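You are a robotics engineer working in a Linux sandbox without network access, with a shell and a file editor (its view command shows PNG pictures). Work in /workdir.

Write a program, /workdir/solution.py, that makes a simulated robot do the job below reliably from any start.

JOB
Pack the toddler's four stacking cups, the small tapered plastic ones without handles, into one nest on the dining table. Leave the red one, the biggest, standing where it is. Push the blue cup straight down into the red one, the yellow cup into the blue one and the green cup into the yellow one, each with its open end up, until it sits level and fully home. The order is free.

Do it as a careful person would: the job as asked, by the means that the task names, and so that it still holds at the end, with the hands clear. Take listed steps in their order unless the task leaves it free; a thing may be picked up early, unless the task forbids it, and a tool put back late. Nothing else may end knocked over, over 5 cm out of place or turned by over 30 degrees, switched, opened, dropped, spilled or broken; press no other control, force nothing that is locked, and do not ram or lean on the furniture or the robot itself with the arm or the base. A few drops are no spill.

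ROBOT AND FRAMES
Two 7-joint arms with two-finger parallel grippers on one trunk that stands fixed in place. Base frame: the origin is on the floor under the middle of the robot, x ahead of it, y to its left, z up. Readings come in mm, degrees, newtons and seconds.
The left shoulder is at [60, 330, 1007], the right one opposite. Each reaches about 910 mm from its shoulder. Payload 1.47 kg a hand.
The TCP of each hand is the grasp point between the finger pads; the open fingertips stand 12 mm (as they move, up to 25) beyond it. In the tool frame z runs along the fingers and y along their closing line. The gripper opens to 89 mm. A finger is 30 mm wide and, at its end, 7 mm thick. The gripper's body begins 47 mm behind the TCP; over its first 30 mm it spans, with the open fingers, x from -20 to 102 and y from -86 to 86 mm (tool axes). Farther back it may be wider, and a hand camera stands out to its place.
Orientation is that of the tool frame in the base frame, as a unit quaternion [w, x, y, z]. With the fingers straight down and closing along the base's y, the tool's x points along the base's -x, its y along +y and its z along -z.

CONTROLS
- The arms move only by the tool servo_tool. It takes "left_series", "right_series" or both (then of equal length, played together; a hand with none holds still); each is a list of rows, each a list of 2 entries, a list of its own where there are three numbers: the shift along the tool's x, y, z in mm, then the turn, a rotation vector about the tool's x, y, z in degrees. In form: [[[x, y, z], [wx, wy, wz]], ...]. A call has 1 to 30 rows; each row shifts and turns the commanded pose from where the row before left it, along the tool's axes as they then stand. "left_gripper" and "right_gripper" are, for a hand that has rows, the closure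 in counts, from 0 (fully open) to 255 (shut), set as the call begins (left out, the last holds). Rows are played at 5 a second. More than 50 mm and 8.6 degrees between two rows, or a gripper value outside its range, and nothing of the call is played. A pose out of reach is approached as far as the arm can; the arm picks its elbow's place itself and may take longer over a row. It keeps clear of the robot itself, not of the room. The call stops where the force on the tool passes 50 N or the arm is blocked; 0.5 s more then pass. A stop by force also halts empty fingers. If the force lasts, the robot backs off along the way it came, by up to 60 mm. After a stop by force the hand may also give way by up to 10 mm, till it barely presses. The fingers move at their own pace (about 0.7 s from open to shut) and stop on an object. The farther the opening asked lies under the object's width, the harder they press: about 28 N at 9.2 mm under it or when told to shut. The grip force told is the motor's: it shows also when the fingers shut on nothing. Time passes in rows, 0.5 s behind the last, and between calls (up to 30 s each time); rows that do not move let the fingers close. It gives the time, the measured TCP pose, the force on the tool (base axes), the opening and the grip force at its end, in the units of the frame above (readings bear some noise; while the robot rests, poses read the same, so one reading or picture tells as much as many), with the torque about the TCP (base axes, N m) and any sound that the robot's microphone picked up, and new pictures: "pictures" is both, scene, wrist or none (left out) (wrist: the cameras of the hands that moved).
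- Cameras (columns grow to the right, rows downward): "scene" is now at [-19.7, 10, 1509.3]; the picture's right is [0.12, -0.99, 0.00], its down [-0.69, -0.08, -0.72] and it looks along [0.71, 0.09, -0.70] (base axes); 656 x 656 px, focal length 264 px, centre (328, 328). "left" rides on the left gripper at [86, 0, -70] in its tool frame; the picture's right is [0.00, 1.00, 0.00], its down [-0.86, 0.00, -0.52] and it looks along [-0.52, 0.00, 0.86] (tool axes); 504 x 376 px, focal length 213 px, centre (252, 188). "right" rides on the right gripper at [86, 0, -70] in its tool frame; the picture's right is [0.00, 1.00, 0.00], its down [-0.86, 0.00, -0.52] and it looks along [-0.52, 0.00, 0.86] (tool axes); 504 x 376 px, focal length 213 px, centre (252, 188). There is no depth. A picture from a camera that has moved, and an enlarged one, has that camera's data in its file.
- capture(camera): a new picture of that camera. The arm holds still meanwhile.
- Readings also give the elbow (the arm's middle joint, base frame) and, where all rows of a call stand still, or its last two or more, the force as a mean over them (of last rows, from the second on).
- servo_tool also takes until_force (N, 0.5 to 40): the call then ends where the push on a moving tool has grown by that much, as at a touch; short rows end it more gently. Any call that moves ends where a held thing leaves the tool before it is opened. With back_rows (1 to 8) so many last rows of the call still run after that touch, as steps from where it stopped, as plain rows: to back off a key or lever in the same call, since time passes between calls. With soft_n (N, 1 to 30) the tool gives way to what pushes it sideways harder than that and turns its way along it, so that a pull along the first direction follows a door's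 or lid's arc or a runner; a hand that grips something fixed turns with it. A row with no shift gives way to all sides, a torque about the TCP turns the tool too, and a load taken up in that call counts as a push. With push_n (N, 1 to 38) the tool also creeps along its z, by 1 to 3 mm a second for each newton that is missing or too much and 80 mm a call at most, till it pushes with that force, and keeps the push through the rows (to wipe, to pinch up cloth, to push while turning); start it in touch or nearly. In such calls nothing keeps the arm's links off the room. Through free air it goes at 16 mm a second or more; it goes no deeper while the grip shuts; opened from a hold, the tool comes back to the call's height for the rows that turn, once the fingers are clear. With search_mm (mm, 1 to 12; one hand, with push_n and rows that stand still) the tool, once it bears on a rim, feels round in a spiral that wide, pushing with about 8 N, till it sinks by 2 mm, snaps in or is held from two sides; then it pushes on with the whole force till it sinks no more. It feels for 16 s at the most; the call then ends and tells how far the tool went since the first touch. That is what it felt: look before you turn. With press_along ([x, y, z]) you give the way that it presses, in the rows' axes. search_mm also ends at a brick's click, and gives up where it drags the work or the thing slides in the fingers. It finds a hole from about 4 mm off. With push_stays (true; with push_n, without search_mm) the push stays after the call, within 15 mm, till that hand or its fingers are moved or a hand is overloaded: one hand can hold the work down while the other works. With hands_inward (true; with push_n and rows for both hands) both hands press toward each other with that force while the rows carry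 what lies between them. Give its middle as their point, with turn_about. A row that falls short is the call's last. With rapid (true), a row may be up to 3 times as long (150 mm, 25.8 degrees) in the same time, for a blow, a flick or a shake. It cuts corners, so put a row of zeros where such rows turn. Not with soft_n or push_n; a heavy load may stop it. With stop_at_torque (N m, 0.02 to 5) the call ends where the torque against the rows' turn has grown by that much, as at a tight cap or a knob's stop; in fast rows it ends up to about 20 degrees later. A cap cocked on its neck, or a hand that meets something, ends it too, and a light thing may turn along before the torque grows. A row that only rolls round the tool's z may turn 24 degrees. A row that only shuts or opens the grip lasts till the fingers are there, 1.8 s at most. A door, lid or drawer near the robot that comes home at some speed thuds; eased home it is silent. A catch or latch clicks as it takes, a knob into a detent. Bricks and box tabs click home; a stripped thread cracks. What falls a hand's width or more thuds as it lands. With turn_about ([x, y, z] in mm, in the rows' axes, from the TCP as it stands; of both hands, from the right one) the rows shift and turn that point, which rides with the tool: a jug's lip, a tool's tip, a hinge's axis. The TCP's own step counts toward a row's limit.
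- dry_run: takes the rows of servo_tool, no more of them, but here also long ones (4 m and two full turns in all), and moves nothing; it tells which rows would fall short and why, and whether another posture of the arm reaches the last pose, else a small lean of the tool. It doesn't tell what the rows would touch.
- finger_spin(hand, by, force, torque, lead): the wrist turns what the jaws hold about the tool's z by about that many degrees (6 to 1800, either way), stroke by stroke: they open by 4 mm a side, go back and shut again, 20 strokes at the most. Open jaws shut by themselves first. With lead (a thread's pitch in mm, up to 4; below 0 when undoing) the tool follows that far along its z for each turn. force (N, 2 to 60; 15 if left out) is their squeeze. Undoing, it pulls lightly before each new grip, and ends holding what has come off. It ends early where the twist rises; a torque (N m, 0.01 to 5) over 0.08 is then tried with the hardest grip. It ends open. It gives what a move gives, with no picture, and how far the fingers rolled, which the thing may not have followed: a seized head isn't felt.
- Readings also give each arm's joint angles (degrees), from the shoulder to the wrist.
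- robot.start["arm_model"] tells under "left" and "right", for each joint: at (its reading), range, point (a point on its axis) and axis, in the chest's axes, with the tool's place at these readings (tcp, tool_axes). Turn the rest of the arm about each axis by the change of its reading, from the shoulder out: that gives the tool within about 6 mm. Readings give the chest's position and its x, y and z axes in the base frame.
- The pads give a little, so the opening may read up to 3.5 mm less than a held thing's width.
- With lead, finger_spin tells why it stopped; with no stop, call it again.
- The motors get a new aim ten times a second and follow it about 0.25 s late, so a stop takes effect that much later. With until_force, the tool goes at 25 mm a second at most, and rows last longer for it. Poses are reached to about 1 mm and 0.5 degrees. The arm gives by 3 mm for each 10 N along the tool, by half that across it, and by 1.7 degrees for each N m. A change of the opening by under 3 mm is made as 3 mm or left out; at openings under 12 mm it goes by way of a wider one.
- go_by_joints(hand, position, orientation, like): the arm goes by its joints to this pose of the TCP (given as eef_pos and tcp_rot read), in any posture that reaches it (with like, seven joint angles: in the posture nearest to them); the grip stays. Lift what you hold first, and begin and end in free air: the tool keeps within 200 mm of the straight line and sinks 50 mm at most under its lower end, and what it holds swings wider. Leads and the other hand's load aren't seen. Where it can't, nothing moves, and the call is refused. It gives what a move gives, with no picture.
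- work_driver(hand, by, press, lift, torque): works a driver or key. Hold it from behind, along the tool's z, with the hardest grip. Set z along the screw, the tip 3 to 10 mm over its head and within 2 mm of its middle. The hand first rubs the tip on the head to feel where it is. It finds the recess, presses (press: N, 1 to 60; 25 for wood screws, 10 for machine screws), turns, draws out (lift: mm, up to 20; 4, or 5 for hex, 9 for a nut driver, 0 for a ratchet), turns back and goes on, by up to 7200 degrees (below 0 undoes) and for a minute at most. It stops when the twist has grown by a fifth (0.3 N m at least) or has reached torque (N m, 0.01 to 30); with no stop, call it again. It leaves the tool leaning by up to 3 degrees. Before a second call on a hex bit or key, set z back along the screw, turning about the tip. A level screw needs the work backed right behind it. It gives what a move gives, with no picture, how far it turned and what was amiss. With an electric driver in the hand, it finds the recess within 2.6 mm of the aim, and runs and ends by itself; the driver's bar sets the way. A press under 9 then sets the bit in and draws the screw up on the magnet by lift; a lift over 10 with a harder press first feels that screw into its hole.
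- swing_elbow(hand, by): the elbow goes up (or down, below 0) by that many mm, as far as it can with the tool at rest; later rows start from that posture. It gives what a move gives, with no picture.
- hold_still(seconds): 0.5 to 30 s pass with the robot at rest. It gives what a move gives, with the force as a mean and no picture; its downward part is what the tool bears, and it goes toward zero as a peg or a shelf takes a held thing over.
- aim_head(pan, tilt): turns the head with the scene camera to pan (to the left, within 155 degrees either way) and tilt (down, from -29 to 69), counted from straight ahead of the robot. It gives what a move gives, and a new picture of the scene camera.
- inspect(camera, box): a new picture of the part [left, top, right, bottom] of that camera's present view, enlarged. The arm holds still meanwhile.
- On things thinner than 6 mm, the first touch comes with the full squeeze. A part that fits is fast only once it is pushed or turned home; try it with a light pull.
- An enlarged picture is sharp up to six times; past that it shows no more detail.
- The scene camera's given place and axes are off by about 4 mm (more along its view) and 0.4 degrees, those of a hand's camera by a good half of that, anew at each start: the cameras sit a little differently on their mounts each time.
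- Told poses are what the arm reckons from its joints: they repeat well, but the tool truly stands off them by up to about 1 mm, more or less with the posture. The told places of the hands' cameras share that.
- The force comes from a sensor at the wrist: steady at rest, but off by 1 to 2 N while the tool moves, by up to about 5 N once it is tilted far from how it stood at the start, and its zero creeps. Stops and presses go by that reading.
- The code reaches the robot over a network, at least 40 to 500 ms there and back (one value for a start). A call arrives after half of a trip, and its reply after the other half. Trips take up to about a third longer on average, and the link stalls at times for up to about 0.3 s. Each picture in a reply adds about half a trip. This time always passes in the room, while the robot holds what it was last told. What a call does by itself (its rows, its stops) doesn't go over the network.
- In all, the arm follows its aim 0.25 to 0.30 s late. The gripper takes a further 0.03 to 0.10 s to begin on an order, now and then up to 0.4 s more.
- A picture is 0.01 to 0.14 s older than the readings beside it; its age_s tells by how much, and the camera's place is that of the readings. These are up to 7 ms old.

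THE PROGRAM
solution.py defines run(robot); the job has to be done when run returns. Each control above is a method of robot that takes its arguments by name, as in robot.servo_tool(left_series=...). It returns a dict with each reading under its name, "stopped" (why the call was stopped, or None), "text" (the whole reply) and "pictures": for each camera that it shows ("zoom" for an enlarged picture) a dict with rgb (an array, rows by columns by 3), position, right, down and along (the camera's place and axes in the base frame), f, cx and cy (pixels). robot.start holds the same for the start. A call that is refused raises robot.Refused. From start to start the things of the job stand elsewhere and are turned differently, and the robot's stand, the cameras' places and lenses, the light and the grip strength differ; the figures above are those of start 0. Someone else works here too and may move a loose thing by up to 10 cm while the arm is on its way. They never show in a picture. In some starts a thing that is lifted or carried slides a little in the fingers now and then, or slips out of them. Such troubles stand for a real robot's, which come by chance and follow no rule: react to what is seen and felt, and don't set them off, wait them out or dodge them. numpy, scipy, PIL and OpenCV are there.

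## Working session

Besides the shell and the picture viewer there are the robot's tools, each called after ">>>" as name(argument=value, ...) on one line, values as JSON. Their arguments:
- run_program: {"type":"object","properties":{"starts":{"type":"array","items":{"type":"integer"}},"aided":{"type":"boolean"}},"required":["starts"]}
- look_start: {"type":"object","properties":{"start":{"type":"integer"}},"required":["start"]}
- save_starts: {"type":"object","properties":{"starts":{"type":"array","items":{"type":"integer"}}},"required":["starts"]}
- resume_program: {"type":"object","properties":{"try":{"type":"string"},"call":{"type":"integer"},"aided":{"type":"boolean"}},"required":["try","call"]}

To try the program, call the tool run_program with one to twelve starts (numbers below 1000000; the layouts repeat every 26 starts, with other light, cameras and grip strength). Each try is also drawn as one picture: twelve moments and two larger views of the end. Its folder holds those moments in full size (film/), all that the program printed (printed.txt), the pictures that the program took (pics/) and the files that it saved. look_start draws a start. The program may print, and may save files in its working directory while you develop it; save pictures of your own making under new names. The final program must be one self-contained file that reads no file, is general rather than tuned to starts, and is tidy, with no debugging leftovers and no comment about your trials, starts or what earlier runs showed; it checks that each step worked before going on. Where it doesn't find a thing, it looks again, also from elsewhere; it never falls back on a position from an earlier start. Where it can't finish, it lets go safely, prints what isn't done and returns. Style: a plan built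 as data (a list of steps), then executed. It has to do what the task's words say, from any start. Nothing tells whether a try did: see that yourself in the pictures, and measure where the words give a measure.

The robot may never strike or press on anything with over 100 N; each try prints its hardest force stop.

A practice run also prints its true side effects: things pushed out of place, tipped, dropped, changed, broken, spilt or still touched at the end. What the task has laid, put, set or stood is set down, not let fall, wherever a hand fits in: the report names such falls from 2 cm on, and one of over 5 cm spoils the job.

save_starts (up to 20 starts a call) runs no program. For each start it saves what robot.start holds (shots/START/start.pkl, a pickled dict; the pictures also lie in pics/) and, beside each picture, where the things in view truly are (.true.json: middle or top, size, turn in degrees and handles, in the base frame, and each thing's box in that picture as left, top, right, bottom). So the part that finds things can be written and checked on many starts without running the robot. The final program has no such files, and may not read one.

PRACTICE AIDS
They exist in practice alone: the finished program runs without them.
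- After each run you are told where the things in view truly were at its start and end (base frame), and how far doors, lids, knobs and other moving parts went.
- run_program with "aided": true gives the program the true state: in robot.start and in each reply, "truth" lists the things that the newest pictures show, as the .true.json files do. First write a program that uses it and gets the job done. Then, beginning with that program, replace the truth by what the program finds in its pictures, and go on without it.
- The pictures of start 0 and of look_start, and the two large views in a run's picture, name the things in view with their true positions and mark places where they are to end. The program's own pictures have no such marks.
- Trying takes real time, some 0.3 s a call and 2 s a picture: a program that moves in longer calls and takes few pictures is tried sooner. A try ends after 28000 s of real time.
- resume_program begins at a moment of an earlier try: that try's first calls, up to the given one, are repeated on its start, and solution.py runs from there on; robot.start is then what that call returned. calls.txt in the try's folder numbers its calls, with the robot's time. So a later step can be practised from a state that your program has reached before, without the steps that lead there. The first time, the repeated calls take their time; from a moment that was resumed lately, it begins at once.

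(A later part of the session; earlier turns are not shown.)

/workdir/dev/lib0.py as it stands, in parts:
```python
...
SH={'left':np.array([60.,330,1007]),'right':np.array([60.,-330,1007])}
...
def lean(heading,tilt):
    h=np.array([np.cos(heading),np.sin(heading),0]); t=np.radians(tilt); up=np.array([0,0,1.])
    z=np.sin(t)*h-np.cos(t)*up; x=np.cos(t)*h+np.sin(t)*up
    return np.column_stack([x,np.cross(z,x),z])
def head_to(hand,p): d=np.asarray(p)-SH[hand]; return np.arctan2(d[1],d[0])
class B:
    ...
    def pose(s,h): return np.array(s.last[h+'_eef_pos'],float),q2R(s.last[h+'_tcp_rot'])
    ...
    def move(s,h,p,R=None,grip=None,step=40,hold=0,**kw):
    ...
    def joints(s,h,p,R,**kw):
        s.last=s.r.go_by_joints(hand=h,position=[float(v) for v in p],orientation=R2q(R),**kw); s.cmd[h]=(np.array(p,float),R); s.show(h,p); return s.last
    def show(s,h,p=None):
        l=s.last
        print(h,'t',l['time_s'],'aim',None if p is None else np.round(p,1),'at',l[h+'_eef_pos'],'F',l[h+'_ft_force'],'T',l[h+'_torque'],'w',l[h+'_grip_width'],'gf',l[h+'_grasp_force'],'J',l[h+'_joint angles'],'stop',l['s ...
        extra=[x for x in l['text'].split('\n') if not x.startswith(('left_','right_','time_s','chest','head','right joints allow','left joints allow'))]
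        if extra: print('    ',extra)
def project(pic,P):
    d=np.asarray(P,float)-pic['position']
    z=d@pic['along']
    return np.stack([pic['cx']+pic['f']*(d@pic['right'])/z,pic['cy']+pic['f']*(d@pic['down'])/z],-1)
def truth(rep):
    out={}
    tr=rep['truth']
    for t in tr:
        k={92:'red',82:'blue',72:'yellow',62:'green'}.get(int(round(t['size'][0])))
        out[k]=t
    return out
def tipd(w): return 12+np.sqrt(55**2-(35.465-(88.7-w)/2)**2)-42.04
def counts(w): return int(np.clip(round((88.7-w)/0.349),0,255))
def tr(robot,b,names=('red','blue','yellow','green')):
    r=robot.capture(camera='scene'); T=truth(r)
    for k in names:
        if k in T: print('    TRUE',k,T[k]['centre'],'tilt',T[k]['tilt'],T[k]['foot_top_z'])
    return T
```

>>> resume_program(try="003_start0", call=23, aided=true)

```text
start 0: the program ran to its end; ended at 88 s after 27 calls; force stops 0; side effects: none; picture: runs/004_start0/film.png
truly, at the start (base frame, mm): stacking cup middle [603.0, -15.0, 775.0], turned -28.0 degrees; stacking cup middle [784.0, -85.0, 778.0], turned -2.0 degrees; stacking cup middle [886.0, 173.0, 772.0], turned 150.0 degrees; stacking cup middle [734.0, 30.0, 769.0], turned -2.0 degrees
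truly, at the end (base frame, mm): stacking cup middle [785.0, -84.0, 784.0], turned -37.0 degrees; stacking cup middle [785.0, -84.0, 778.0], turned -2.0 degrees; stacking cup middle [886.0, 173.0, 772.0], turned 150.0 degrees; stacking cup middle [734.0, 30.0, 769.0], turned -2.0 degrees; mug middle [962.0, -204.0, 798.0], turned -50.0 degrees; salt shaker middle [1100.0, 50.0, 794.0], turned -90.0 degrees; empty seltzer can middle [1100.0, -250.0, 811.0], turned -90.0 degrees; pepper mill middle [1200.0, 20.0, 840.0], turned -90.0 degrees
ne
right t 65.0 aim [789.5 -83.  774.1] at [792.0, -82.0, 790.4] F [-4.9, -2.5, 16.0] T [0.03, 0.13, 0.04] w 0.0 gf 22.7 J [31.5, 63.8, -23.6, 58.3, 29.4, 42.3, -13.4] stop None
right t 66.7 aim [789.5 -83.  772.6] at [792.6, -81.7, 790.2] F [-4.4, -2.6, 17.7] T [0.01, 0.15, 0.04] w 0.0 gf 22.5 J [31.5, 63.9, -23.6, 58.1, 29.4, 42.1, -13.3] stop None
right t 68.5 aim [789.5 -83.  771.1] at [792.7, -81.7, 790.2] F [-5.1, -2.8, 18.8] T [0.0, 0.18, 0.03] w 0.0 gf 22.0 J [31.5, 64.0, -23.6, 58.0, 29.4, 42.2, -13.3] stop None
right t 70.3 aim [789.5 -83.  769.6] at [793.3, -81.3, 790.4] F [-5.8, -3.1, 20.9] T [-0.01, 0.21, 0.03] w 0.0 gf 22.2 J [31.4, 64.1, -23.5, 57.8, 29.3, 42.1, -13.3] stop None
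    TRUE blue [789.0, -83.0, 783.0] tilt 0 [758.0, 808.0]
    TRUE red [788.0, -83.0, 778.0] tilt 0 [750.0, 806.0]
right t 72.6 aim [789.5 -83.  772.1] at [793.4, -81.2, 790.4] F [-2.0, -2.0, 16.8] T [0.03, 0.06, 0.04] w 0.0 gf 21.8 J [31.5, 64.0, -23.5, 58.1, 29.3, 41.9, -13.3] stop None
right t 74.4 aim [789.5 -83.  774.6] at [793.5, -81.2, 790.5] F [-0.3, -1.4, 14.5] T [0.05, 0.01, 0.05] w 0.0 gf 21.5 J [31.5, 63.9, -23.5, 58.1, 29.3, 41.9, -13.3] stop None
right t 76.2 aim [789.5 -83.  777.1] at [793.4, -81.2, 790.5] F [1.2, -0.9, 12.2] T [0.07, -0.05, 0.05] w 0.0 gf 22.1 J [31.5, 63.9, -23.5, 58.2, 29.3, 41.9, -13.3] stop None
right t 78.0 aim [789.5 -83.  779.6] at [793.1, -81.3, 790.5] F [2.8, -0.2, 9.0] T [0.08, -0.12, 0.03] w 0.0 gf 22.1 J [31.5, 63.8, -23.4, 58.3, 29.2, 41.9, -13.3] stop None
right t 79.8 aim [789.5 -83.  782.1] at [793.0, -81.3, 790.5] F [2.1, -0.3, 7.3] T [0.07, -0.11, 0.04] w 0.0 gf 22.1 J [31.4, 63.9, -23.4, 58.0, 29.1, 42.2, -13.2] stop None
right t 81.5 aim [789.5 -83.  784.6] at [792.0, -81.3, 790.7] F [1.8, -0.3, 4.9] T [0.09, -0.07, 0.03] w 0.0 gf 21.9 J [31.5, 63.7, -23.4, 58.3, 29.1, 42.4, -13.2] stop None
right t 83.3 aim [789.5 -83.  787.1] at [790.9, -81.9, 790.6] F [1.3, -0.2, 3.4] T [0.1, -0.08, 0.04] w 0.0 gf 22.1 J [31.5, 63.6, -23.4, 58.5, 29.0, 42.5, -13.2] stop None
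right t 85.2 aim [789.5 -83.  789.6] at [789.8, -82.5, 790.5] F [0.4, 0.2, 1.5] T [0.11, -0.05, 0.03] w 0.0 gf 18.8 J [31.5, 63.4, -23.4, 58.6, 29.0, 42.8, -13.1] stop None
right t 87.0 aim [789.5 -83.  887.1] at [790.6, -83.2, 886.6] F [0.0, -0.1, -1.0] T [0.04, -0.04, 0.0] w 0.0 gf 18.6 J [31.2, 56.4, -24.9, 55.2, 25.6, 52.9, -10.7] stop None
    TRUE blue [785.0, -84.0, 784.0] tilt 0 [759.0, 808.0]
    TRUE red [785.0, -84.0, 778.0] tilt 0 [750.0, 806.0]
```

```bash
cd /workdir; d=$(ls -d runs/* | tail -1); echo $d; cat $d/printed.txt | sed 's/ J \[[^]]*\]//' | cut -c1-260
```

```text
runs/004_start0
right t 41.6 aim [789.5 -83.1 823.9] at [789.9, -83.0, 824.0] F [-0.2, -0.3, -1.1] T [0.06, -0.09, 0.01] w 0.0 gf 19.1 stop None
right t 45.2 aim [789.5 -83.1 773.9] at [789.5, -83.0, 790.6] F [-0.3, -0.7, -0.1] T [0.09, -0.01, 0.04] w 0.0 gf 18.5 stop stopped in row 13 (right hand): the force on the tool changed by as much as was asked; the commanded pose now lies on the row's line, as
     ["stopped in row 13 (right hand): the force on the tool changed by as much as was asked; the commanded pose now lies on the row's line, as far along as the tool got"]
right t 47.0 aim [789.5 -83.  789.1] at [789.9, -83.3, 790.6] F [0.4, -0.8, 0.9] T [0.07, -0.09, 0.03] w 0.0 gf 20.7 stop None
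right t 48.7 aim [789.5 -83.  787.6] at [789.9, -83.1, 790.5] F [-1.2, -1.3, 3.6] T [0.05, -0.03, 0.02] w 0.0 gf 22.2 stop None
right t 50.5 aim [789.5 -83.  786.1] at [790.1, -83.0, 790.3] F [-1.7, -1.5, 4.6] T [0.05, -0.01, 0.03] w 0.0 gf 22.2 stop None
right t 52.4 aim [789.5 -83.  784.6] at [790.5, -82.4, 790.4] F [-2.2, -1.8, 6.4] T [0.07, 0.01, 0.04] w 0.0 gf 21.9 stop None
right t 54.1 aim [789.5 -83.  783.1] at [790.6, -82.4, 790.4] F [-1.6, -1.8, 7.3] T [0.05, 0.01, 0.04] w 0.0 gf 22.1 stop None
right t 56.0 aim [789.5 -83.  781.6] at [790.8, -82.2, 790.4] F [-2.9, -2.3, 9.4] T [0.04, 0.04, 0.03] w 0.0 gf 22.3 stop None
right t 57.7 aim [789.5 -83.  780.1] at [791.0, -82.2, 790.4] F [-3.3, -1.7, 10.3] T [0.05, 0.08, 0.03] w 0.0 gf 21.4 stop None
right t 59.5 aim [789.5 -83.  778.6] at [791.0, -82.1, 790.4] F [-2.6, -1.5, 12.1] T [0.03, 0.05, 0.02] w 0.0 gf 21.3 stop None
right t 61.4 aim [789.5 -83.  777.1] at [791.3, -82.3, 790.2] F [-3.1, -1.9, 13.1] T [0.05, 0.09, 0.04] w 0.0 gf 22.0 stop None
right t 63.1 aim [789.5 -83.  775.6] at [791.5, -82.2, 790.1] F [-4.6, -2.3, 15.3] T [0.01, 0.14, 0.03] w 0.0 gf 21.5 stop None
right t 65.0 aim [789.5 -83.  774.1] at [792.0, -82.0, 790.4] F [-4.9, -2.5, 16.0] T [0.03, 0.13, 0.04] w 0.0 gf 22.7 stop None
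right t 66.7 aim [789.5 -83.  772.6] at [792.6, -81.7, 790.2] F [-4.4, -2.6, 17.7] T [0.01, 0.15, 0.04] w 0.0 gf 22.5 stop None
right t 68.5 aim [789.5 -83.  771.1] at [792.7, -81.7, 790.2] F [-5.1, -2.8, 18.8] T [0.0, 0.18, 0.03] w 0.0 gf 22.0 stop None
right t 70.3 aim [789.5 -83.  769.6] at [793.3, -81.3, 790.4] F [-5.8, -3.1, 20.9] T [-0.01, 0.21, 0.03] w 0.0 gf 22.2 stop None
    TRUE blue [789.0, -83.0, 783.0] tilt 0 [758.0, 808.0]
    TRUE red [788.0, -83.0, 778.0] tilt 0 [750.0, 806.0]
right t 72.6 aim [789.5 -83.  772.1] at [793.4, -81.2, 790.4] F [-2.0, -2.0, 16.8] T [0.03, 0.06, 0.04] w 0.0 gf 21.8 stop None
right t 74.4 aim [789.5 -83.  774.6] at [793.5, -81.2, 790.5] F [-0.3, -1.4, 14.5] T [0.05, 0.01, 0.05] w 0.0 gf 21.5 stop None
right t 76.2 aim [789.5 -83.  777.1] at [793.4, -81.2, 790.5] F [1.2, -0.9, 12.2] T [0.07, -0.05, 0.05] w 0.0 gf 22.1 stop None
right t 78.0 aim [789.5 -83.  779.6] at [793.1, -81.3, 790.5] F [2.8, -0.2, 9.0] T [0.08, -0.12, 0.03] w 0.0 gf 22.1 stop None
right t 79.8 aim [789.5 -83.  782.1] at [793.0, -81.3, 790.5] F [2.1, -0.3, 7.3] T [0.07, -0.11, 0.04] w 0.0 gf 22.1 stop None
right t 81.5 aim [789.5 -83.  784.6] at [792.0, -81.3, 790.7] F [1.8, -0.3, 4.9] T [0.09, -0.07, 0.03] w 0.0 gf 21.9 stop None
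right t 83.3 aim [789.5 -83.  787.1] at [790.9, -81.9, 790.6] F [1.3, -0.2, 3.4] T [0.1, -0.08, 0.04] w 0.0 gf 22.1 stop None
right t 85.2 aim [789.5 -83.  789.6] at [789.8, -82.5, 790.5] F [0.4, 0.2, 1.5] T [0.11, -0.05, 0.03] w 0.0 gf 18.8 stop None
right t 87.0 aim [789.5 -83.  887.1] at [790.6, -83.2, 886.6] F [0.0, -0.1, -1.0] T [0.04, -0.04, 0.0] w 0.0 gf 18.6 stop None
    TRUE blue [785.0, -84.0, 784.0] tilt 0 [759.0, 808.0]
    TRUE red [785.0, -84.0, 778.0] tilt 0 [750.0, 806.0]
```

```bash
cd /workdir; cat > dev/e3.py <<'E'
def run(robot):
    b=B(robot)
    h='right'
    r=np.array([784,-85,806.])
    R=lean(head_to(h,r),20)
    p=r-R@np.array([-15,0,tipd(0)])
    b.move(h,p+[0,0,-10],R,step=10,grip=255)
    b.move(h,p+[0,0,-60],R,step=3,until_force=3)
    dn=(R.T@[0,0,-1.]).tolist()
    for f in (10,20,25,30,35,38):
        b.last=robot.servo_tool(right_series=[[[0,0,0],[0,0,0]]]*12,push_n=f,press_along=dn); b.show(h)
    tr(robot,b,['blue','red'])
    b.cmd[h]=b.pose(h)
    b.move(h,p+[0,0,100],R,pictures='wrist')
    tr(robot,b,['blue','red'])
E
cat dev/lib0.py dev/e3.py > solution.py
```

```text
(no output)
```

>>> resume_program(try="003_start0", call=23, aided=true)

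```text
start 0: the program ran to its end; ended at 69 s after 11 calls; force stops 0; side effects: none; picture: runs/005_start0/film.png
truly, at the start (base frame, mm): stacking cup middle [603.0, -15.0, 775.0], turned -28.0 degrees; stacking cup middle [784.0, -85.0, 778.0], turned -2.0 degrees; stacking cup middle [886.0, 173.0, 772.0], turned 150.0 degrees; stacking cup middle [734.0, 30.0, 769.0], turned -2.0 degrees
truly, at the end (base frame, mm): stacking cup middle [794.0, -82.0, 784.0], turned -37.0 degrees; stacking cup middle [794.0, -82.0, 778.0], turned -2.0 degrees; stacking cup middle [886.0, 173.0, 772.0], turned 150.0 degrees; stacking cup middle [734.0, 30.0, 769.0], turned -2.0 degrees; mug middle [962.0, -204.0, 798.0], turned -50.0 degrees; salt shaker middle [1100.0, 50.0, 794.0], turned -90.0 degrees; empty seltzer can middle [1100.0, -250.0, 811.0], turned -90.0 degrees; pepper mill middle [1200.0, 20.0, 840.0], turned -90.0 degrees
right t 41.6 aim [789.5 -83.1 823.9] at [789.9, -83.0, 824.0] F [-0.2, -0.3, -1.1] T [0.06, -0.09, 0.01] w 0.0 gf 19.1 J [32.7, 60.3, -25.5, 59.3, 28.8, 45.2, -12.8] stop None
right t 45.2 aim [789.5 -83.1 773.9] at [789.5, -83.0, 790.6] F [-0.3, -0.7, -0.1] T [0.09, -0.01, 0.04] w 0.0 gf 18.5 J [32.2, 63.1, -24.2, 59.6, 29.2, 42.0, -13.2] stop stopped in row 13 (right hand): the force on the tool changed by as much as was asked; the commanded pose now lies on the row's line, as far along as the tool got
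     ["stopped in row 13 (right hand): the force on the tool changed by as much as was asked; the commanded pose now lies on the row's line, as far along as the tool got"]
right t 48.5 aim None at [791.6, -82.2, 790.6] F [-3.1, -1.0, 9.8] T [0.07, 0.03, 0.01] w 0.0 gf 22.3 J [32.1, 63.4, -23.9, 59.3, 29.3, 41.3, -13.3] stop None
right t 51.9 aim None at [793.9, -81.6, 790.3] F [-5.6, -2.4, 19.5] T [0.01, 0.17, 0.02] w 0.0 gf 21.9 J [31.6, 64.1, -23.7, 58.1, 29.2, 41.6, -13.2] stop None
right t 55.3 aim None at [794.5, -81.4, 790.5] F [-7.5, -3.3, 25.3] T [-0.01, 0.24, 0.02] w 0.0 gf 21.8 J [31.6, 64.2, -23.6, 58.1, 29.2, 41.3, -13.3] stop None
right t 58.7 aim None at [795.9, -80.8, 790.1] F [-9.1, -3.2, 30.4] T [-0.03, 0.31, 0.01] w 0.0 gf 22.3 J [31.5, 64.4, -23.5, 57.8, 29.2, 41.1, -13.3] stop None
right t 62.1 aim None at [796.7, -80.3, 790.2] F [-10.2, -3.8, 35.4] T [-0.06, 0.37, 0.02] w 0.0 gf 22.5 J [31.4, 64.5, -23.4, 57.6, 29.1, 40.8, -13.3] stop None
right t 66.0 aim None at [798.4, -80.1, 790.5] F [-0.9, -0.6, 1.5] T [0.08, -0.03, 0.03] w 0.0 gf 19.1 J [31.3, 64.3, -23.0, 57.8, 28.7, 40.4, -13.1] stop stopped in row 12 (right hand): the arm was blocked; the commanded pose is now the measured one
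     ['stops so far: 1', 'stopped in row 12 (right hand): the arm was blocked; the commanded pose is now the measured one']
    TRUE blue [794.0, -82.0, 784.0] tilt 0 [759.0, 808.0]
    TRUE red [794.0, -82.0, 778.0] tilt 0 [750.0, 806.0]
right t 68.5 aim [789.5 -83.1 933.9] at [789.9, -84.6, 931.2] F [-0.3, -0.5, -1.7] T [0.09, -0.1, 0.03] w 0.0 gf 18.6 J [30.1, 54.6, -24.7, 50.8, 23.7, 58.6, -9.3] stop None
     ['stops so far: 1']
    TRUE blue [794.0, -82.0, 784.0] tilt 0 [759.0, 808.0]
    TRUE red [794.0, -82.0, 778.0] tilt 0 [750.0, 806.0]
```

```bash
cd /workdir; d=$(ls -d runs/* | tail -1); echo $d; cat $d/printed.txt | sed 's/ J \[[^]]*\]//' | cut -c1-360
```

```text
runs/005_start0
right t 41.6 aim [789.5 -83.1 823.9] at [789.9, -83.0, 824.0] F [-0.2, -0.3, -1.1] T [0.06, -0.09, 0.01] w 0.0 gf 19.1 stop None
right t 45.2 aim [789.5 -83.1 773.9] at [789.5, -83.0, 790.6] F [-0.3, -0.7, -0.1] T [0.09, -0.01, 0.04] w 0.0 gf 18.5 stop stopped in row 13 (right hand): the force on the tool changed by as much as was asked; the commanded pose now lies on the row's line, as far along as the tool got
     ["stopped in row 13 (right hand): the force on the tool changed by as much as was asked; the commanded pose now lies on the row's line, as far along as the tool got"]
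right t 48.5 aim None at [791.6, -82.2, 790.6] F [-3.1, -1.0, 9.8] T [0.07, 0.03, 0.01] w 0.0 gf 22.3 stop None
right t 51.9 aim None at [793.9, -81.6, 790.3] F [-5.6, -2.4, 19.5] T [0.01, 0.17, 0.02] w 0.0 gf 21.9 stop None
right t 55.3 aim None at [794.5, -81.4, 790.5] F [-7.5, -3.3, 25.3] T [-0.01, 0.24, 0.02] w 0.0 gf 21.8 stop None
right t 58.7 aim None at [795.9, -80.8, 790.1] F [-9.1, -3.2, 30.4] T [-0.03, 0.31, 0.01] w 0.0 gf 22.3 stop None
right t 62.1 aim None at [796.7, -80.3, 790.2] F [-10.2, -3.8, 35.4] T [-0.06, 0.37, 0.02] w 0.0 gf 22.5 stop None
right t 66.0 aim None at [798.4, -80.1, 790.5] F [-0.9, -0.6, 1.5] T [0.08, -0.03, 0.03] w 0.0 gf 19.1 stop stopped in row 12 (right hand): the arm was blocked; the commanded pose is now the measured one
     ['stops so far: 1', 'stopped in row 12 (right hand): the arm was blocked; the commanded pose is now the measured one']
    TRUE blue [794.0, -82.0, 784.0] tilt 0 [759.0, 808.0]
    TRUE red [794.0, -82.0, 778.0] tilt 0 [750.0, 806.0]
right t 68.5 aim [789.5 -83.1 933.9] at [789.9, -84.6, 931.2] F [-0.3, -0.5, -1.7] T [0.09, -0.1, 0.03] w 0.0 gf 18.6 stop None
     ['stops so far: 1']
    TRUE blue [794.0, -82.0, 784.0] tilt 0 [759.0, 808.0]
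    TRUE red [794.0, -82.0, 778.0] tilt 0 [750.0, 806.0]
```

```bash
cd /workdir; python3 -c "
import cv2,numpy as np
ims=[cv2.imread(f'runs/003_start0/pics/{n}_right.png') for n in ('005','021','023','050')]
ims=[cv2.resize(i,None,fx=1.7,fy=1.7,interpolation=cv2.INTER_CUBIC) for i in ims]
cv2.imwrite('dev/v.png',np.vstack([np.hstack(ims[:2]),np.hstack(ims[2:])]))
"
cat > dev/prof.py <<'E'
import cv2,json,numpy as np,sys
sys.path.insert(0,'dev')
from lib0 import project
from scipy.optimize import least_squares
def load(p):
    d={k:np.array(v) if isinstance(v,list) else v for k,v in json.load(open(p+'.json')).items()}; d['rgb']=cv2.imread(p+'.png')[...,::-1]; return d
def mask(rgb,name):
    hsv=cv2.cvtColor(np.ascontiguousarray(rgb),cv2.COLOR_RGB2HSV).astype(int); H,S,V=hsv[...,0],hsv[...,1],hsv[...,2]
    return {'blue':(H>95)&(H<125)&(S>90),'red':((H<4)|(H>170))&(S>170),'green':(H>40)&(H<80)&(S>90)}[name]
a=np.linspace(0,2*np.pi,180,endpoint=False); ring=np.c_[np.cos(a),np.sin(a),0*a]
for p,name,c,R,H in (('001_zoom','blue',(603,-15),41,50),('002_zoom','red',(784,-85),46,56),('001_zoom','green',(734,30),31,38),('009_zoom','blue',(603,-15),41,50)):
    pic=load('runs/002_start0/pics/'+p); m=mask(pic['rgb'],name).astype(np.uint8)
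    m=cv2.morphologyEx(m,cv2.MORPH_CLOSE,np.ones((5,5)))
    n,lab=cv2.connectedComponents(m); u=project(pic,[c[0],c[1],750+H/2]).astype(int)
    cs,_=cv2.findContours((lab==lab[u[1],u[0]]).astype(np.uint8),cv2.RETR_EXTERNAL,cv2.CHAIN_APPROX_NONE); pts=cs[0][:,0]+.5
    dirs=ring[::3,:2]; sup=(pts@dirs.T).max(0)+.5
    def res(x):
        P=np.vstack([ring*x[2]+[x[0],x[1],750+x[4]],ring*x[3]+[x[0],x[1],750]])
        return (project(pic,P)@dirs.T).max(0)-sup
    r=least_squares(res,[*c,R,R-7,H]); print(p,name,r.x.round(1),np.std(r.fun).round(2))
E
python3 dev/prof.py
```

```text
001_zoom blue [605.1 -14.1  41.   34.1  50.1] 0.28
002_zoom red [786.4 -84.2  46.2  38.3  56. ] 0.57
001_zoom green [736.7  31.   31.1  25.3  38.2] 0.31
009_zoom blue [597.1 -20.7  40.6  33.1  50.9] 0.74
```

View /workdir/dev/v.png

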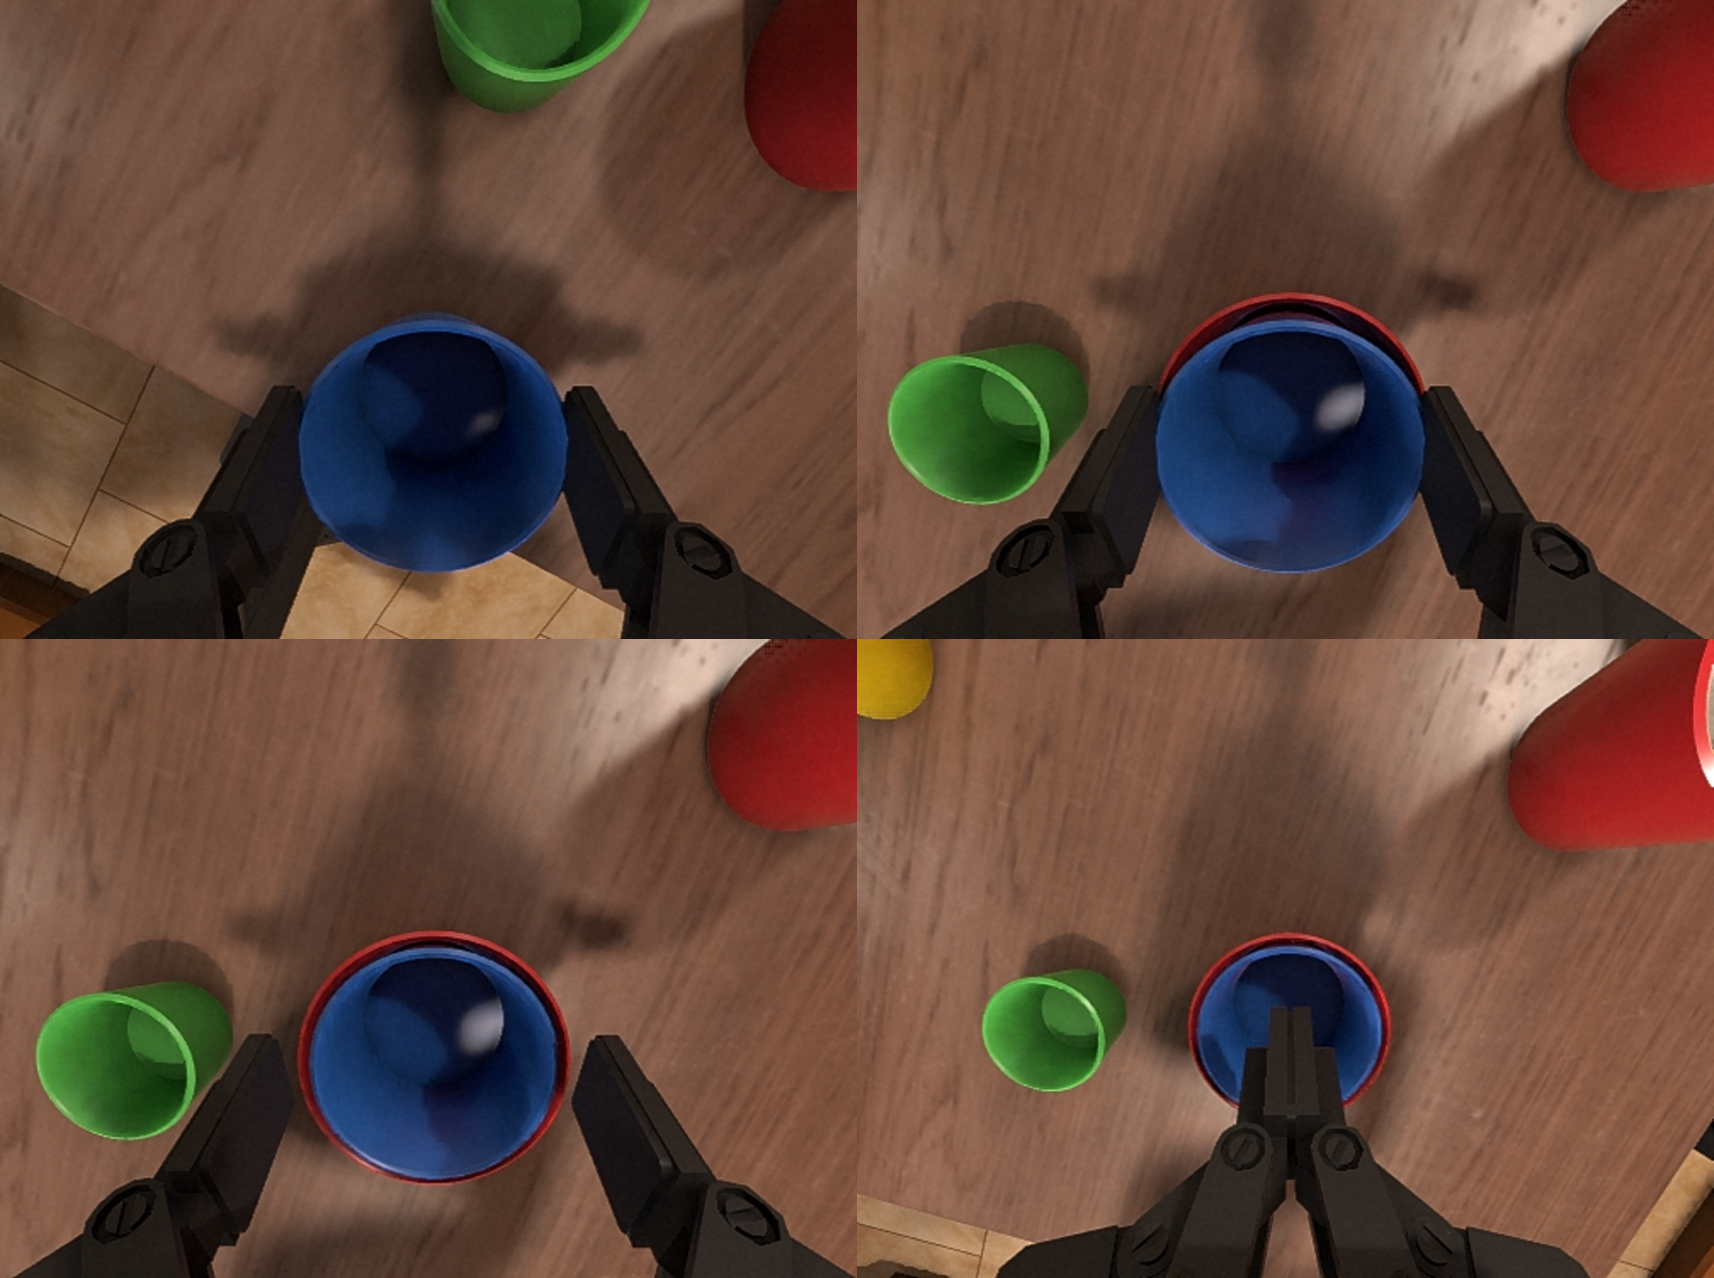

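```bash
cd /workdir; cat >> dev/lib0.py <<'E'
def wrist_dist(h,p,R):
    z=R[:,2]; d=p-247*z-SH[h]; a=d@z; r=np.linalg.norm(d-a*z)
    return np.hypot(a,r-76)
def pick_tilt(h,pts,off,lo=10,lim=636):
    best=None
    for t in range(lo,66):
        w=max(wrist_dist(h,p-lean(head_to(h,p),t)@off,lean(head_to(h,p),t)) for p in pts)
        if w<lim: return t
        if best is None or w<best[0]: best=(w,t)
    return best[1]
E
cat > dev/e4.py <<'E'
D={'red':92,'blue':82,'yellow':72,'green':62}
def nest(robot,b,h,T,k,o):
    c=np.array(T[k]['centre']); c[2]=T[k]['foot_top_z'][1]
    r=np.array(T[o]['centre']); r[2]=T[o]['foot_top_z'][1]
    off=np.array([-4,0,tipd(D[k])-10])
    tilt=pick_tilt(h,[c,c+[0,0,80],r,r+[0,0,80]],off); print('tilt',tilt)
    R=lean(head_to(h,c),tilt); p=c-R@off
    b.joints(h,p+[0,0,120],R)
    b.move(h,p+[0,0,30],R,grip=0)
    b.move(h,p,R,step=10,until_force=6)
    b.move(h,p,R,grip=counts(D[k]-4),hold=4,pictures='wrist')
    b.move(h,p+[0,0,90],R)
    R=lean(head_to(h,r),tilt); p=r-R@off
    b.move(h,p+[0,0,80],R,pictures='wrist')
    b.move(h,p+[0,0,30],R,step=15)
    b.move(h,p+[0,0,0],R,step=3,until_force=3)
    tr(robot,b,[k,o])
    p,_=b.pose(h)
    b.move(h,p+[0,0,1],R,grip=counts(D[k]+6),hold=4,pictures='wrist')
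    b.move(h,p+[0,0,90],R)
    tr(robot,b,[k,o])
    b.move(h,p+[0,0,90],R,grip=255,hold=3)
    R=lean(head_to(h,r),0)
    p=r-R@np.array([0,0,tipd(0)])
    b.move(h,p+[0,0,20],R)
    b.move(h,p+[0,0,-20],R,step=10)
    b.move(h,p+[0,0,-60],R,step=3,until_force=3)
    for i in range(14):
        p,_=b.cmd[h]
        b.move(h,p+[0,0,-3],R,hold=3)
        if b.last['stopped'] or b.last[h+'_ft_force'][2]>42: break
    tr(robot,b,[k,o])
    b.move(h,p+[0,0,130],R,pictures='wrist')
    tr(robot,b,[k,o])
    b.move(h,p+[-100,100,200],R,grip=0)
def run(robot):
    b=B(robot)
    T=truth(robot.start)
    nest(robot,b,'left',T,'yellow','blue')
    T.update(tr(robot,b))
    nest(robot,b,'left',T,'green','yellow')
    tr(robot,b)
E
cat dev/lib0.py dev/e4.py > solution.py
```

```text
(no output)
```

>>> run_program(starts=[0], aided=true)

```text
start 0: the program crashed; ended at 80 s after 41 calls; force stops 0; side effects: toycup is still touched; picture: runs/006_start0/film.png
truly, at the start (base frame, mm): stacking cup middle [603.0, -15.0, 775.0], turned -28.0 degrees; stacking cup middle [784.0, -85.0, 778.0], turned -2.0 degrees; stacking cup middle [886.0, 173.0, 772.0], turned 150.0 degrees; stacking cup middle [734.0, 30.0, 769.0], turned -2.0 degrees
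truly, at the end (base frame, mm): stacking cup middle [601.0, -13.0, 775.0], turned -28.0 degrees; stacking cup middle [784.0, -85.0, 778.0], turned -2.0 degrees; stacking cup middle [894.0, 262.0, 772.0], turned 147.0 degrees; stacking cup middle [734.0, 30.0, 769.0], turned -2.0 degrees; lunch box lid middle [1130.0, 248.0, 804.0], turned to -0.0 degrees (shut 0.0, open 130.0); lunch box middle [1130.0, 250.0, 775.0], turned 0.0 degrees; salt shaker middle [1100.0, 50.0, 794.0], turned -90.0 degrees; pepper mill middle [1200.0, 20.0, 840.0], turned -90.0 degrees
truly, parts that move: lunch box lid turns from 0 (shut) to 130 (open) degrees: -0 at the start, -0 to -0 on the way, -0 at the end
4
left t 64.6 aim [731.8  31.  918.8] at [732.0, 31.3, 918.6] F [-0.2, -0.1, -1.0] T [-0.03, -0.11, 0.0] w 88.7 gf 0.0 J [25.0, 35.0, -1.1, 90.5, 1.2, 20.7, -0.6] stop None
left t 66.1 aim [731.8  31.  828.8] at [732.2, 30.8, 829.1] F [0.0, 0.2, -0.5] T [-0.06, -0.06, -0.03] w 88.7 gf 0.1 J [24.6, 43.6, -0.6, 92.2, 1.3, 10.1, -0.7] stop None
left t 68.3 aim [731.8  31.  798.8] at [731.4, 31.1, 799.0] F [-0.1, 0.2, -0.4] T [-0.05, -0.06, -0.02] w 88.7 gf 0.1 J [24.5, 47.1, -0.5, 91.8, 1.2, 7.1, -0.7] stop None
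left t 70.7 aim [731.8  31.  798.8] at [731.3, 31.2, 798.8] F [0.1, 0.0, -0.4] T [-0.02, -0.04, -0.01] w 58.8 gf 0.0 J [24.5, 47.1, -0.5, 91.8, 1.2, 7.1, -0.7] stop None
left t 72.4 aim [731.8  31.  888.8] at [731.3, 31.4, 888.4] F [0.0, 0.1, -0.4] T [-0.04, -0.04, -0.02] w 58.8 gf 0.0 J [24.7, 37.4, -0.7, 91.9, 0.9, 16.7, -0.4] stop None
left t 75.1 aim [890.6 263.2 884.8] at [890.0, 262.6, 884.9] F [0.2, 0.0, -0.7] T [-0.04, -0.04, -0.03] w 58.8 gf 0.2 J [6.4, 62.5, -3.7, 48.4, 4.7, 35.2, -2.1] stop None
left t 77.0 aim [890.6 263.2 834.8] at [890.7, 263.2, 835.1] F [0.1, 0.1, -0.6] T [-0.04, -0.06, -0.03] w 58.8 gf 0.0 J [6.3, 66.6, -3.5, 49.2, 4.7, 30.1, -2.2] stop None
left t 79.4 aim [890.6 263.2 804.8] at [890.5, 263.1, 819.0] F [0.3, 0.2, 0.1] T [-0.06, -0.03, -0.02] w 58.8 gf 0.1 J [6.3, 68.2, -3.4, 48.9, 4.8, 28.9, -2.2] stop stopped in row 7 (left hand): the force on the tool changed by as much as was asked; the commanded pose now lies on the row's line, as far along as the tool got
     ["stopped in row 7 (left hand): the force on the tool changed by as much as was asked; the commanded pose now lies on the row's line, as far along as the tool got"]
Traceback (most recent call last):
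  File "solution.py", line 107, in run
    nest(robot,b,'left',T,'green','yellow')
    ~~~~^^^^^^^^^^^^^^^^^^^^^^^^^^^^^^^^^^^
  File "solution.py", line 83, in nest
    tr(robot,b,[k,o])
    ~~^^^^^^^^^^^^^^^
  File "solution.py", line 53, in tr
    r=robot.capture(camera='scene'); T=truth(r)
                                       ~~~~~^^^
  File "solution.py", line 47, in truth
    k={92:'red',82:'blue',72:'yellow',62:'green'}.get(int(round(t['size'][0])))
                                                                ~^^^^^^^^
KeyError: 'size'
```

```bash
cd /workdir; d=$(ls -d runs/* | tail -1); echo $d; cat $d/printed.txt | sed 's/ T \[[^]]*\]//; s/stop None//' | cut -c1-200
```

```text
runs/006_start0
tilt 36
left t 3.5 aim [884.7 173.3 922.7] at [884.8, 173.8, 922.4] F [0.3, 0.3, -0.4] w 88.7 gf 0.0 J [21.0, 64.1, -25.5, 43.5, 30.3, 40.5, -10.9] 
left t 5.8 aim [884.7 173.3 832.7] at [884.7, 173.4, 833.6] F [0.0, 0.2, -0.4] w 88.7 gf 0.1 J [20.8, 70.1, -22.3, 46.7, 31.5, 31.0, -13.2] 
left t 8.8 aim [884.7 173.3 802.7] at [884.9, 173.2, 802.6] F [0.0, 0.3, -0.5] w 88.7 gf 0.1 J [20.2, 73.6, -21.3, 44.9, 31.5, 28.9, -13.2] 
left t 11.0 aim [884.7 173.3 802.7] at [885.0, 173.0, 802.8] F [0.1, 0.0, -0.4] w 68.0 gf 0.1 J [20.2, 73.6, -21.3, 44.9, 31.5, 28.9, -13.2] 
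left t 13.6 aim [884.7 173.3 892.7] at [885.0, 172.9, 891.3] F [0.4, 0.1, -0.7] w 68.0 gf 0.1 J [20.7, 65.4, -22.9, 45.7, 28.9, 36.4, -11.2] 
left t 17.2 aim [601.9 -14.3 888.7] at [602.9, -13.6, 888.9] F [-0.3, -0.5, -0.5] w 68.0 gf 0.1 J [50.3, 23.3, -15.7, 116.8, 30.4, 5.7, -23.8] 
left t 19.2 aim [601.9 -14.3 838.7] at [602.1, -13.3, 838.4] F [-0.2, -0.4, -0.1] w 68.0 gf 0.0 J [41.9, 29.0, -5.4, 116.6, 34.6, -1.4, -29.1] 
left t 21.7 aim [601.9 -14.3 808.7] at [603.2, -13.2, 823.3] F [-0.6, 0.0, 0.2] w 68.0 gf 0.6 J [39.3, 31.0, -2.3, 116.2, 34.9, -3.5, -30.1] stop stopped in row 8 (left hand): the force on the tool ch
     ["stopped in row 8 (left hand): the force on the tool changed by as much as was asked; the commanded pose now lies on the row's line, as far along as the tool got"]
    TRUE yellow [893.0, 263.0, 772.0] tilt 0 [750.0, 794.0]
    TRUE blue [604.0, -15.0, 775.0] tilt 0 [750.0, 800.0]
left t 25.1 aim [603.2 -13.2 824.3] at [601.6, -13.6, 824.0] F [0.0, -0.1, -0.4] w 78.0 gf 0.0 J [37.1, 30.7, 0.2, 116.7, 35.1, -4.2, -31.2] 
left t 26.9 aim [603.2 -13.2 913.3] at [600.7, -13.4, 913.1] F [-0.4, -0.4, -0.2] w 78.0 gf 0.0 J [51.6, 20.2, -17.7, 117.1, 26.3, 8.3, -20.8] 
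    TRUE yellow [893.0, 263.0, 772.0] tilt 0 [750.0, 794.0]
    TRUE blue [604.0, -15.0, 775.0] tilt 0 [750.0, 800.0]
left t 29.9 aim [603.2 -13.2 913.3] at [601.7, -13.7, 913.1] F [-0.2, 0.2, -0.7] w 0.0 gf 20.7 J [51.6, 20.3, -17.8, 117.0, 26.3, 8.3, -20.7] 
left t 32.1 aim [603.  -15.  844.2] at [601.7, -15.8, 844.4] F [0.1, -0.2, -0.5] w 0.0 gf 21.4 J [48.0, 42.5, -21.9, 79.4, 16.8, 60.9, -9.2] 
left t 33.9 aim [603.  -15.  804.2] at [601.7, -15.8, 804.4] F [-0.1, -0.4, 0.1] w 0.0 gf 20.9 J [48.6, 46.0, -22.4, 80.6, 19.2, 56.9, -10.6] 
left t 37.2 aim [603.  -15.  764.2] at [602.3, -16.4, 777.9] F [0.3, -0.1, 0.6] w 0.0 gf 21.3 J [48.0, 48.4, -21.3, 80.9, 19.7, 54.1, -10.9] stop stopped in row 12 (left hand): the force on the tool c
     ["stopped in row 12 (left hand): the force on the tool changed by as much as was asked; the commanded pose now lies on the row's line, as far along as the tool got"]
left t 39.0 aim [602.3 -16.4 774.9] at [602.0, -16.7, 777.8] F [0.0, 0.5, 4.3] w 0.0 gf 22.4 J [48.0, 48.7, -21.3, 80.4, 19.5, 54.7, -10.6] 
left t 40.8 aim [602.3 -16.4 771.9] at [602.6, -16.9, 777.7] F [-1.2, 0.7, 8.3] w 0.0 gf 21.5 J [47.9, 48.7, -21.3, 80.4, 19.5, 54.5, -10.7] 
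left t 42.5 aim [602.3 -16.4 768.9] at [602.9, -16.7, 777.8] F [-3.4, 2.1, 12.8] w 0.0 gf 22.1 J [47.8, 48.8, -21.2, 80.2, 19.5, 54.6, -10.7] 
left t 44.3 aim [602.3 -16.4 765.9] at [603.9, -17.3, 777.8] F [-4.2, 2.3, 16.6] w 0.0 gf 22.1 J [47.7, 49.0, -21.2, 79.8, 19.5, 54.7, -10.7] 
left t 46.0 aim [602.3 -16.4 762.9] at [604.2, -17.4, 777.8] F [-5.3, 2.8, 20.6] w 0.0 gf 22.5 J [47.7, 49.1, -21.1, 79.8, 19.5, 54.6, -10.7] 
left t 47.8 aim [602.3 -16.4 759.9] at [605.2, -18.3, 778.0] F [-6.3, 3.3, 24.2] w 0.0 gf 22.0 J [47.6, 49.3, -21.1, 79.4, 19.5, 54.7, -10.6] 
left t 49.5 aim [602.3 -16.4 756.9] at [605.4, -18.4, 778.0] F [-7.6, 4.0, 28.7] w 0.0 gf 21.8 J [47.5, 49.3, -21.0, 79.4, 19.5, 54.7, -10.6] 
left t 51.3 aim [602.3 -16.4 753.9] at [606.1, -18.8, 777.8] F [-6.8, 4.3, 32.0] w 0.0 gf 21.7 J [47.5, 49.4, -21.0, 79.2, 19.5, 54.7, -10.6] 
left t 53.1 aim [602.3 -16.4 750.9] at [606.9, -19.3, 777.6] F [-7.7, 4.3, 35.8] w 0.0 gf 21.9 J [47.4, 49.6, -21.0, 78.9, 19.5, 54.7, -10.6] 
left t 54.9 aim [602.3 -16.4 747.9] at [606.9, -19.3, 777.6] F [-10.4, 5.9, 40.4] w 0.0 gf 21.9 J [47.4, 49.6, -20.9, 78.8, 19.5, 54.8, -10.6] 
left t 56.7 aim [602.3 -16.4 744.9] at [607.6, -19.8, 777.8] F [-10.6, 6.1, 44.0] w 0.0 gf 22.1 J [47.3, 49.8, -20.9, 78.6, 19.5, 54.8, -10.5] 
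    TRUE blue [609.0, -19.0, 775.0] tilt 0 [750.0, 799.0]
left t 59.1 aim [602.3 -16.4 877.9] at [601.2, -15.7, 877.6] F [0.3, -0.2, -0.4] w 0.0 gf 20.9 J [47.6, 40.7, -21.9, 76.5, 15.4, 65.8, -8.3] 
    TRUE blue [601.0, -13.0, 775.0] tilt 0 [750.0, 800.0]
left t 61.9 aim [502.3  83.6 947.9] at [501.5, 84.5, 948.6] F [0.0, -0.3, 0.1] w 88.7 gf 0.1 J [56.4, 8.7, -28.9, 110.8, 4.8, 61.6, -7.2] 
    TRUE red [784.0, -85.0, 778.0] tilt 0 [750.0, 806.0]
    TRUE blue [601.0, -13.0, 775.0] tilt 0 [750.0, 800.0]
    TRUE yellow [893.0, 263.0, 772.0] tilt 0 [750.0, 794.0]
    TRUE green [734.0, 30.0, 769.0] tilt 0 [750.0, 788.0]
tilt 34
left t 64.6 aim [731.8  31.  918.8] at [732.0, 31.3, 918.6] F [-0.2, -0.1, -1.0] w 88.7 gf 0.0 J [25.0, 35.0, -1.1, 90.5, 1.2, 20.7, -0.6] 
left t 66.1 aim [731.8  31.  828.8] at [732.2, 30.8, 829.1] F [0.0, 0.2, -0.5] w 88.7 gf 0.1 J [24.6, 43.6, -0.6, 92.2, 1.3, 10.1, -0.7] 
left t 68.3 aim [731.8  31.  798.8] at [731.4, 31.1, 799.0] F [-0.1, 0.2, -0.4] w 88.7 gf 0.1 J [24.5, 47.1, -0.5, 91.8, 1.2, 7.1, -0.7] 
left t 70.7 aim [731.8  31.  798.8] at [731.3, 31.2, 798.8] F [0.1, 0.0, -0.4] w 58.8 gf 0.0 J [24.5, 47.1, -0.5, 91.8, 1.2, 7.1, -0.7] 
left t 72.4 aim [731.8  31.  888.8] at [731.3, 31.4, 888.4] F [0.0, 0.1, -0.4] w 58.8 gf 0.0 J [24.7, 37.4, -0.7, 91.9, 0.9, 16.7, -0.4] 
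left t 75.1 aim [890.6 263.2 884.8] at [890.0, 262.6, 884.9] F [0.2, 0.0, -0.7] w 58.8 gf 0.2 J [6.4, 62.5, -3.7, 48.4, 4.7, 35.2, -2.1] 
left t 77.0 aim [890.6 263.2 834.8] at [890.7, 263.2, 835.1] F [0.1, 0.1, -0.6] w 58.8 gf 0.0 J [6.3, 66.6, -3.5, 49.2, 4.7, 30.1, -2.2] 
left t 79.4 aim [890.6 263.2 804.8] at [890.5, 263.1, 819.0] F [0.3, 0.2, 0.1] w 58.8 gf 0.1 J [6.3, 68.2, -3.4, 48.9, 4.8, 28.9, -2.2] stop stopped in row 7 (left hand): the force on the tool changed
     ["stopped in row 7 (left hand): the force on the tool changed by as much as was asked; the commanded pose now lies on the row's line, as far along as the tool got"]
Traceback (most recent call last):
  File "solution.py", line 107, in run
    nest(robot,b,'left',T,'green','yellow')
    ~~~~^^^^^^^^^^^^^^^^^^^^^^^^^^^^^^^^^^^
  File "solution.py", line 83, in nest
    tr(robot,b,[k,o])
    ~~^^^^^^^^^^^^^^^
  File "solution.py", line 53, in tr
    r=robot.capture(camera='scene'); T=truth(r)
                                       ~~~~~^^^
  File "solution.py", line 47, in truth
    k={92:'red',82:'blue',72:'yellow',62:'green'}.get(int(round(t['size'][0])))
                                                                ~^^^^^^^^
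KeyError: 'size'
```

```bash
cd /workdir; ls runs/006_start0/pics | grep png; python3 -c "
import cv2,numpy as np,glob
fs=sorted(glob.glob('runs/006_start0/pics/*_left.png'))[1:]
print(fs)
ims=[cv2.imread(f) for f in fs]
while len(ims)%3: ims.append(ims[0]*0)
cv2.imwrite('dev/v.png',np.vstack([np.hstack(ims[k:k+3]) for k in range(0,len(ims),3)]))
"
```

```text
000_left.png
000_right.png
000_scene.png
005_left.png
008_left.png
012_scene.png
013_left.png
015_scene.png
036_scene.png
037_left.png
038_scene.png
040_scene.png
045_left.png
047_left.png
051_scene.png
['runs/006_start0/pics/005_left.png', 'runs/006_start0/pics/008_left.png', 'runs/006_start0/pics/013_left.png', 'runs/006_start0/pics/037_left.png', 'runs/006_start0/pics/045_left.png', 'runs/006_start0/pics/047_left.png']
```

View /workdir/dev/v.png

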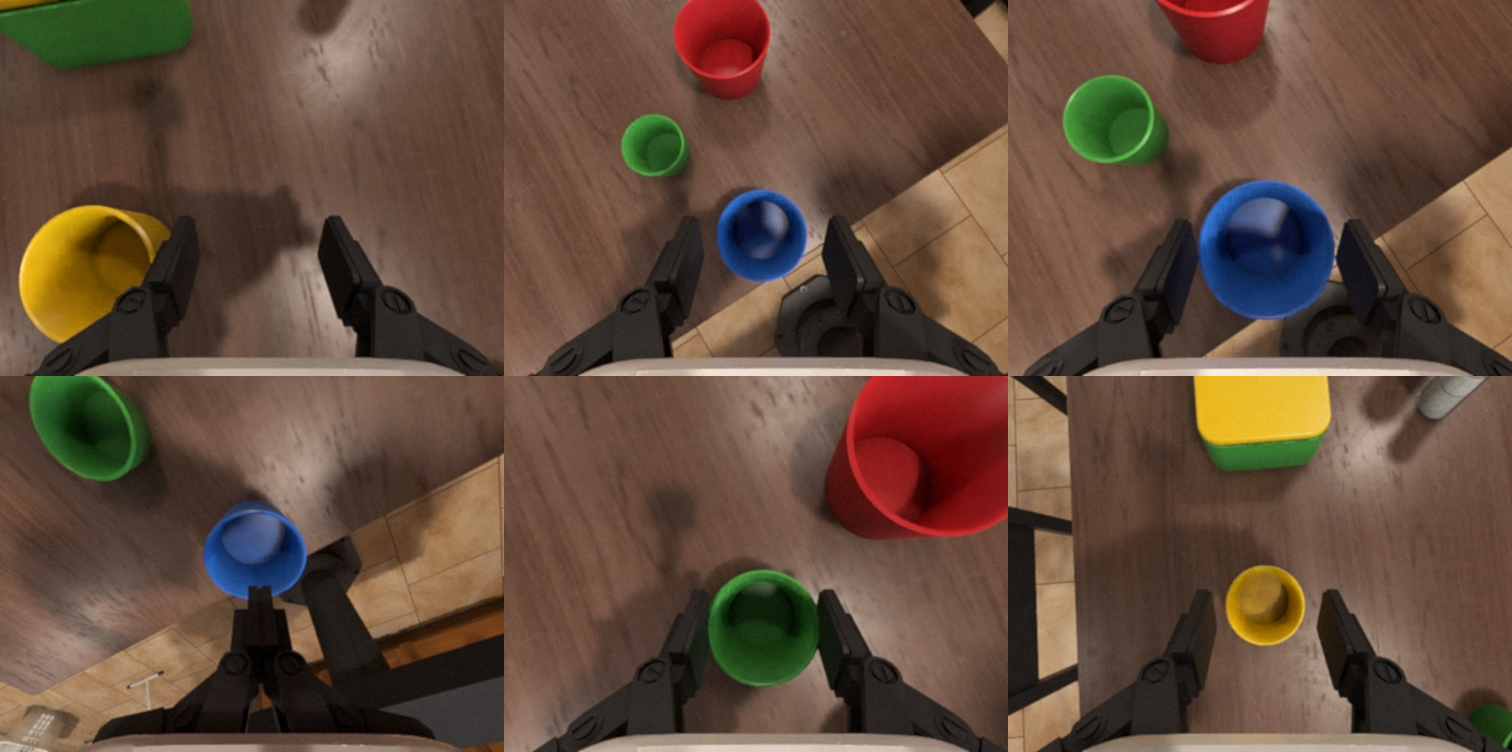

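```bash
cd /workdir; python3 - <<'E'
s=open('dev/lib0.py').read()
s=s.replace("    for t in tr:\n","    for t in tr:\n        if t['name']!='stacking cup': continue\n")
s=s.replace("int(round(t['size'][0])))","int(round(max(t['size']))))")
open('dev/lib0.py','w').write(s)
s=open('dev/e4.py').read()
s=s.replace("""    b.joints(h,p+[0,0,120],R)
""","""    b.joints(h,p+[0,0,120],R)
    b.move(h,p+[0,0,50],R,grip=0,pictures='wrist')
    T.update(truth(b.last)); c[:2]=T[k]['centre'][:2]; p=c-R@off; print(T[k])
""").replace("D[k]-4","D[k]-9").replace("p+[0,0,-3],R,hold=3","p+[0,0,-5],R,hold=2").replace(">42",">38")
open('dev/e4.py','w').write(s)
E
cat dev/lib0.py dev/e4.py > solution.py
```

```text
(no output)
```

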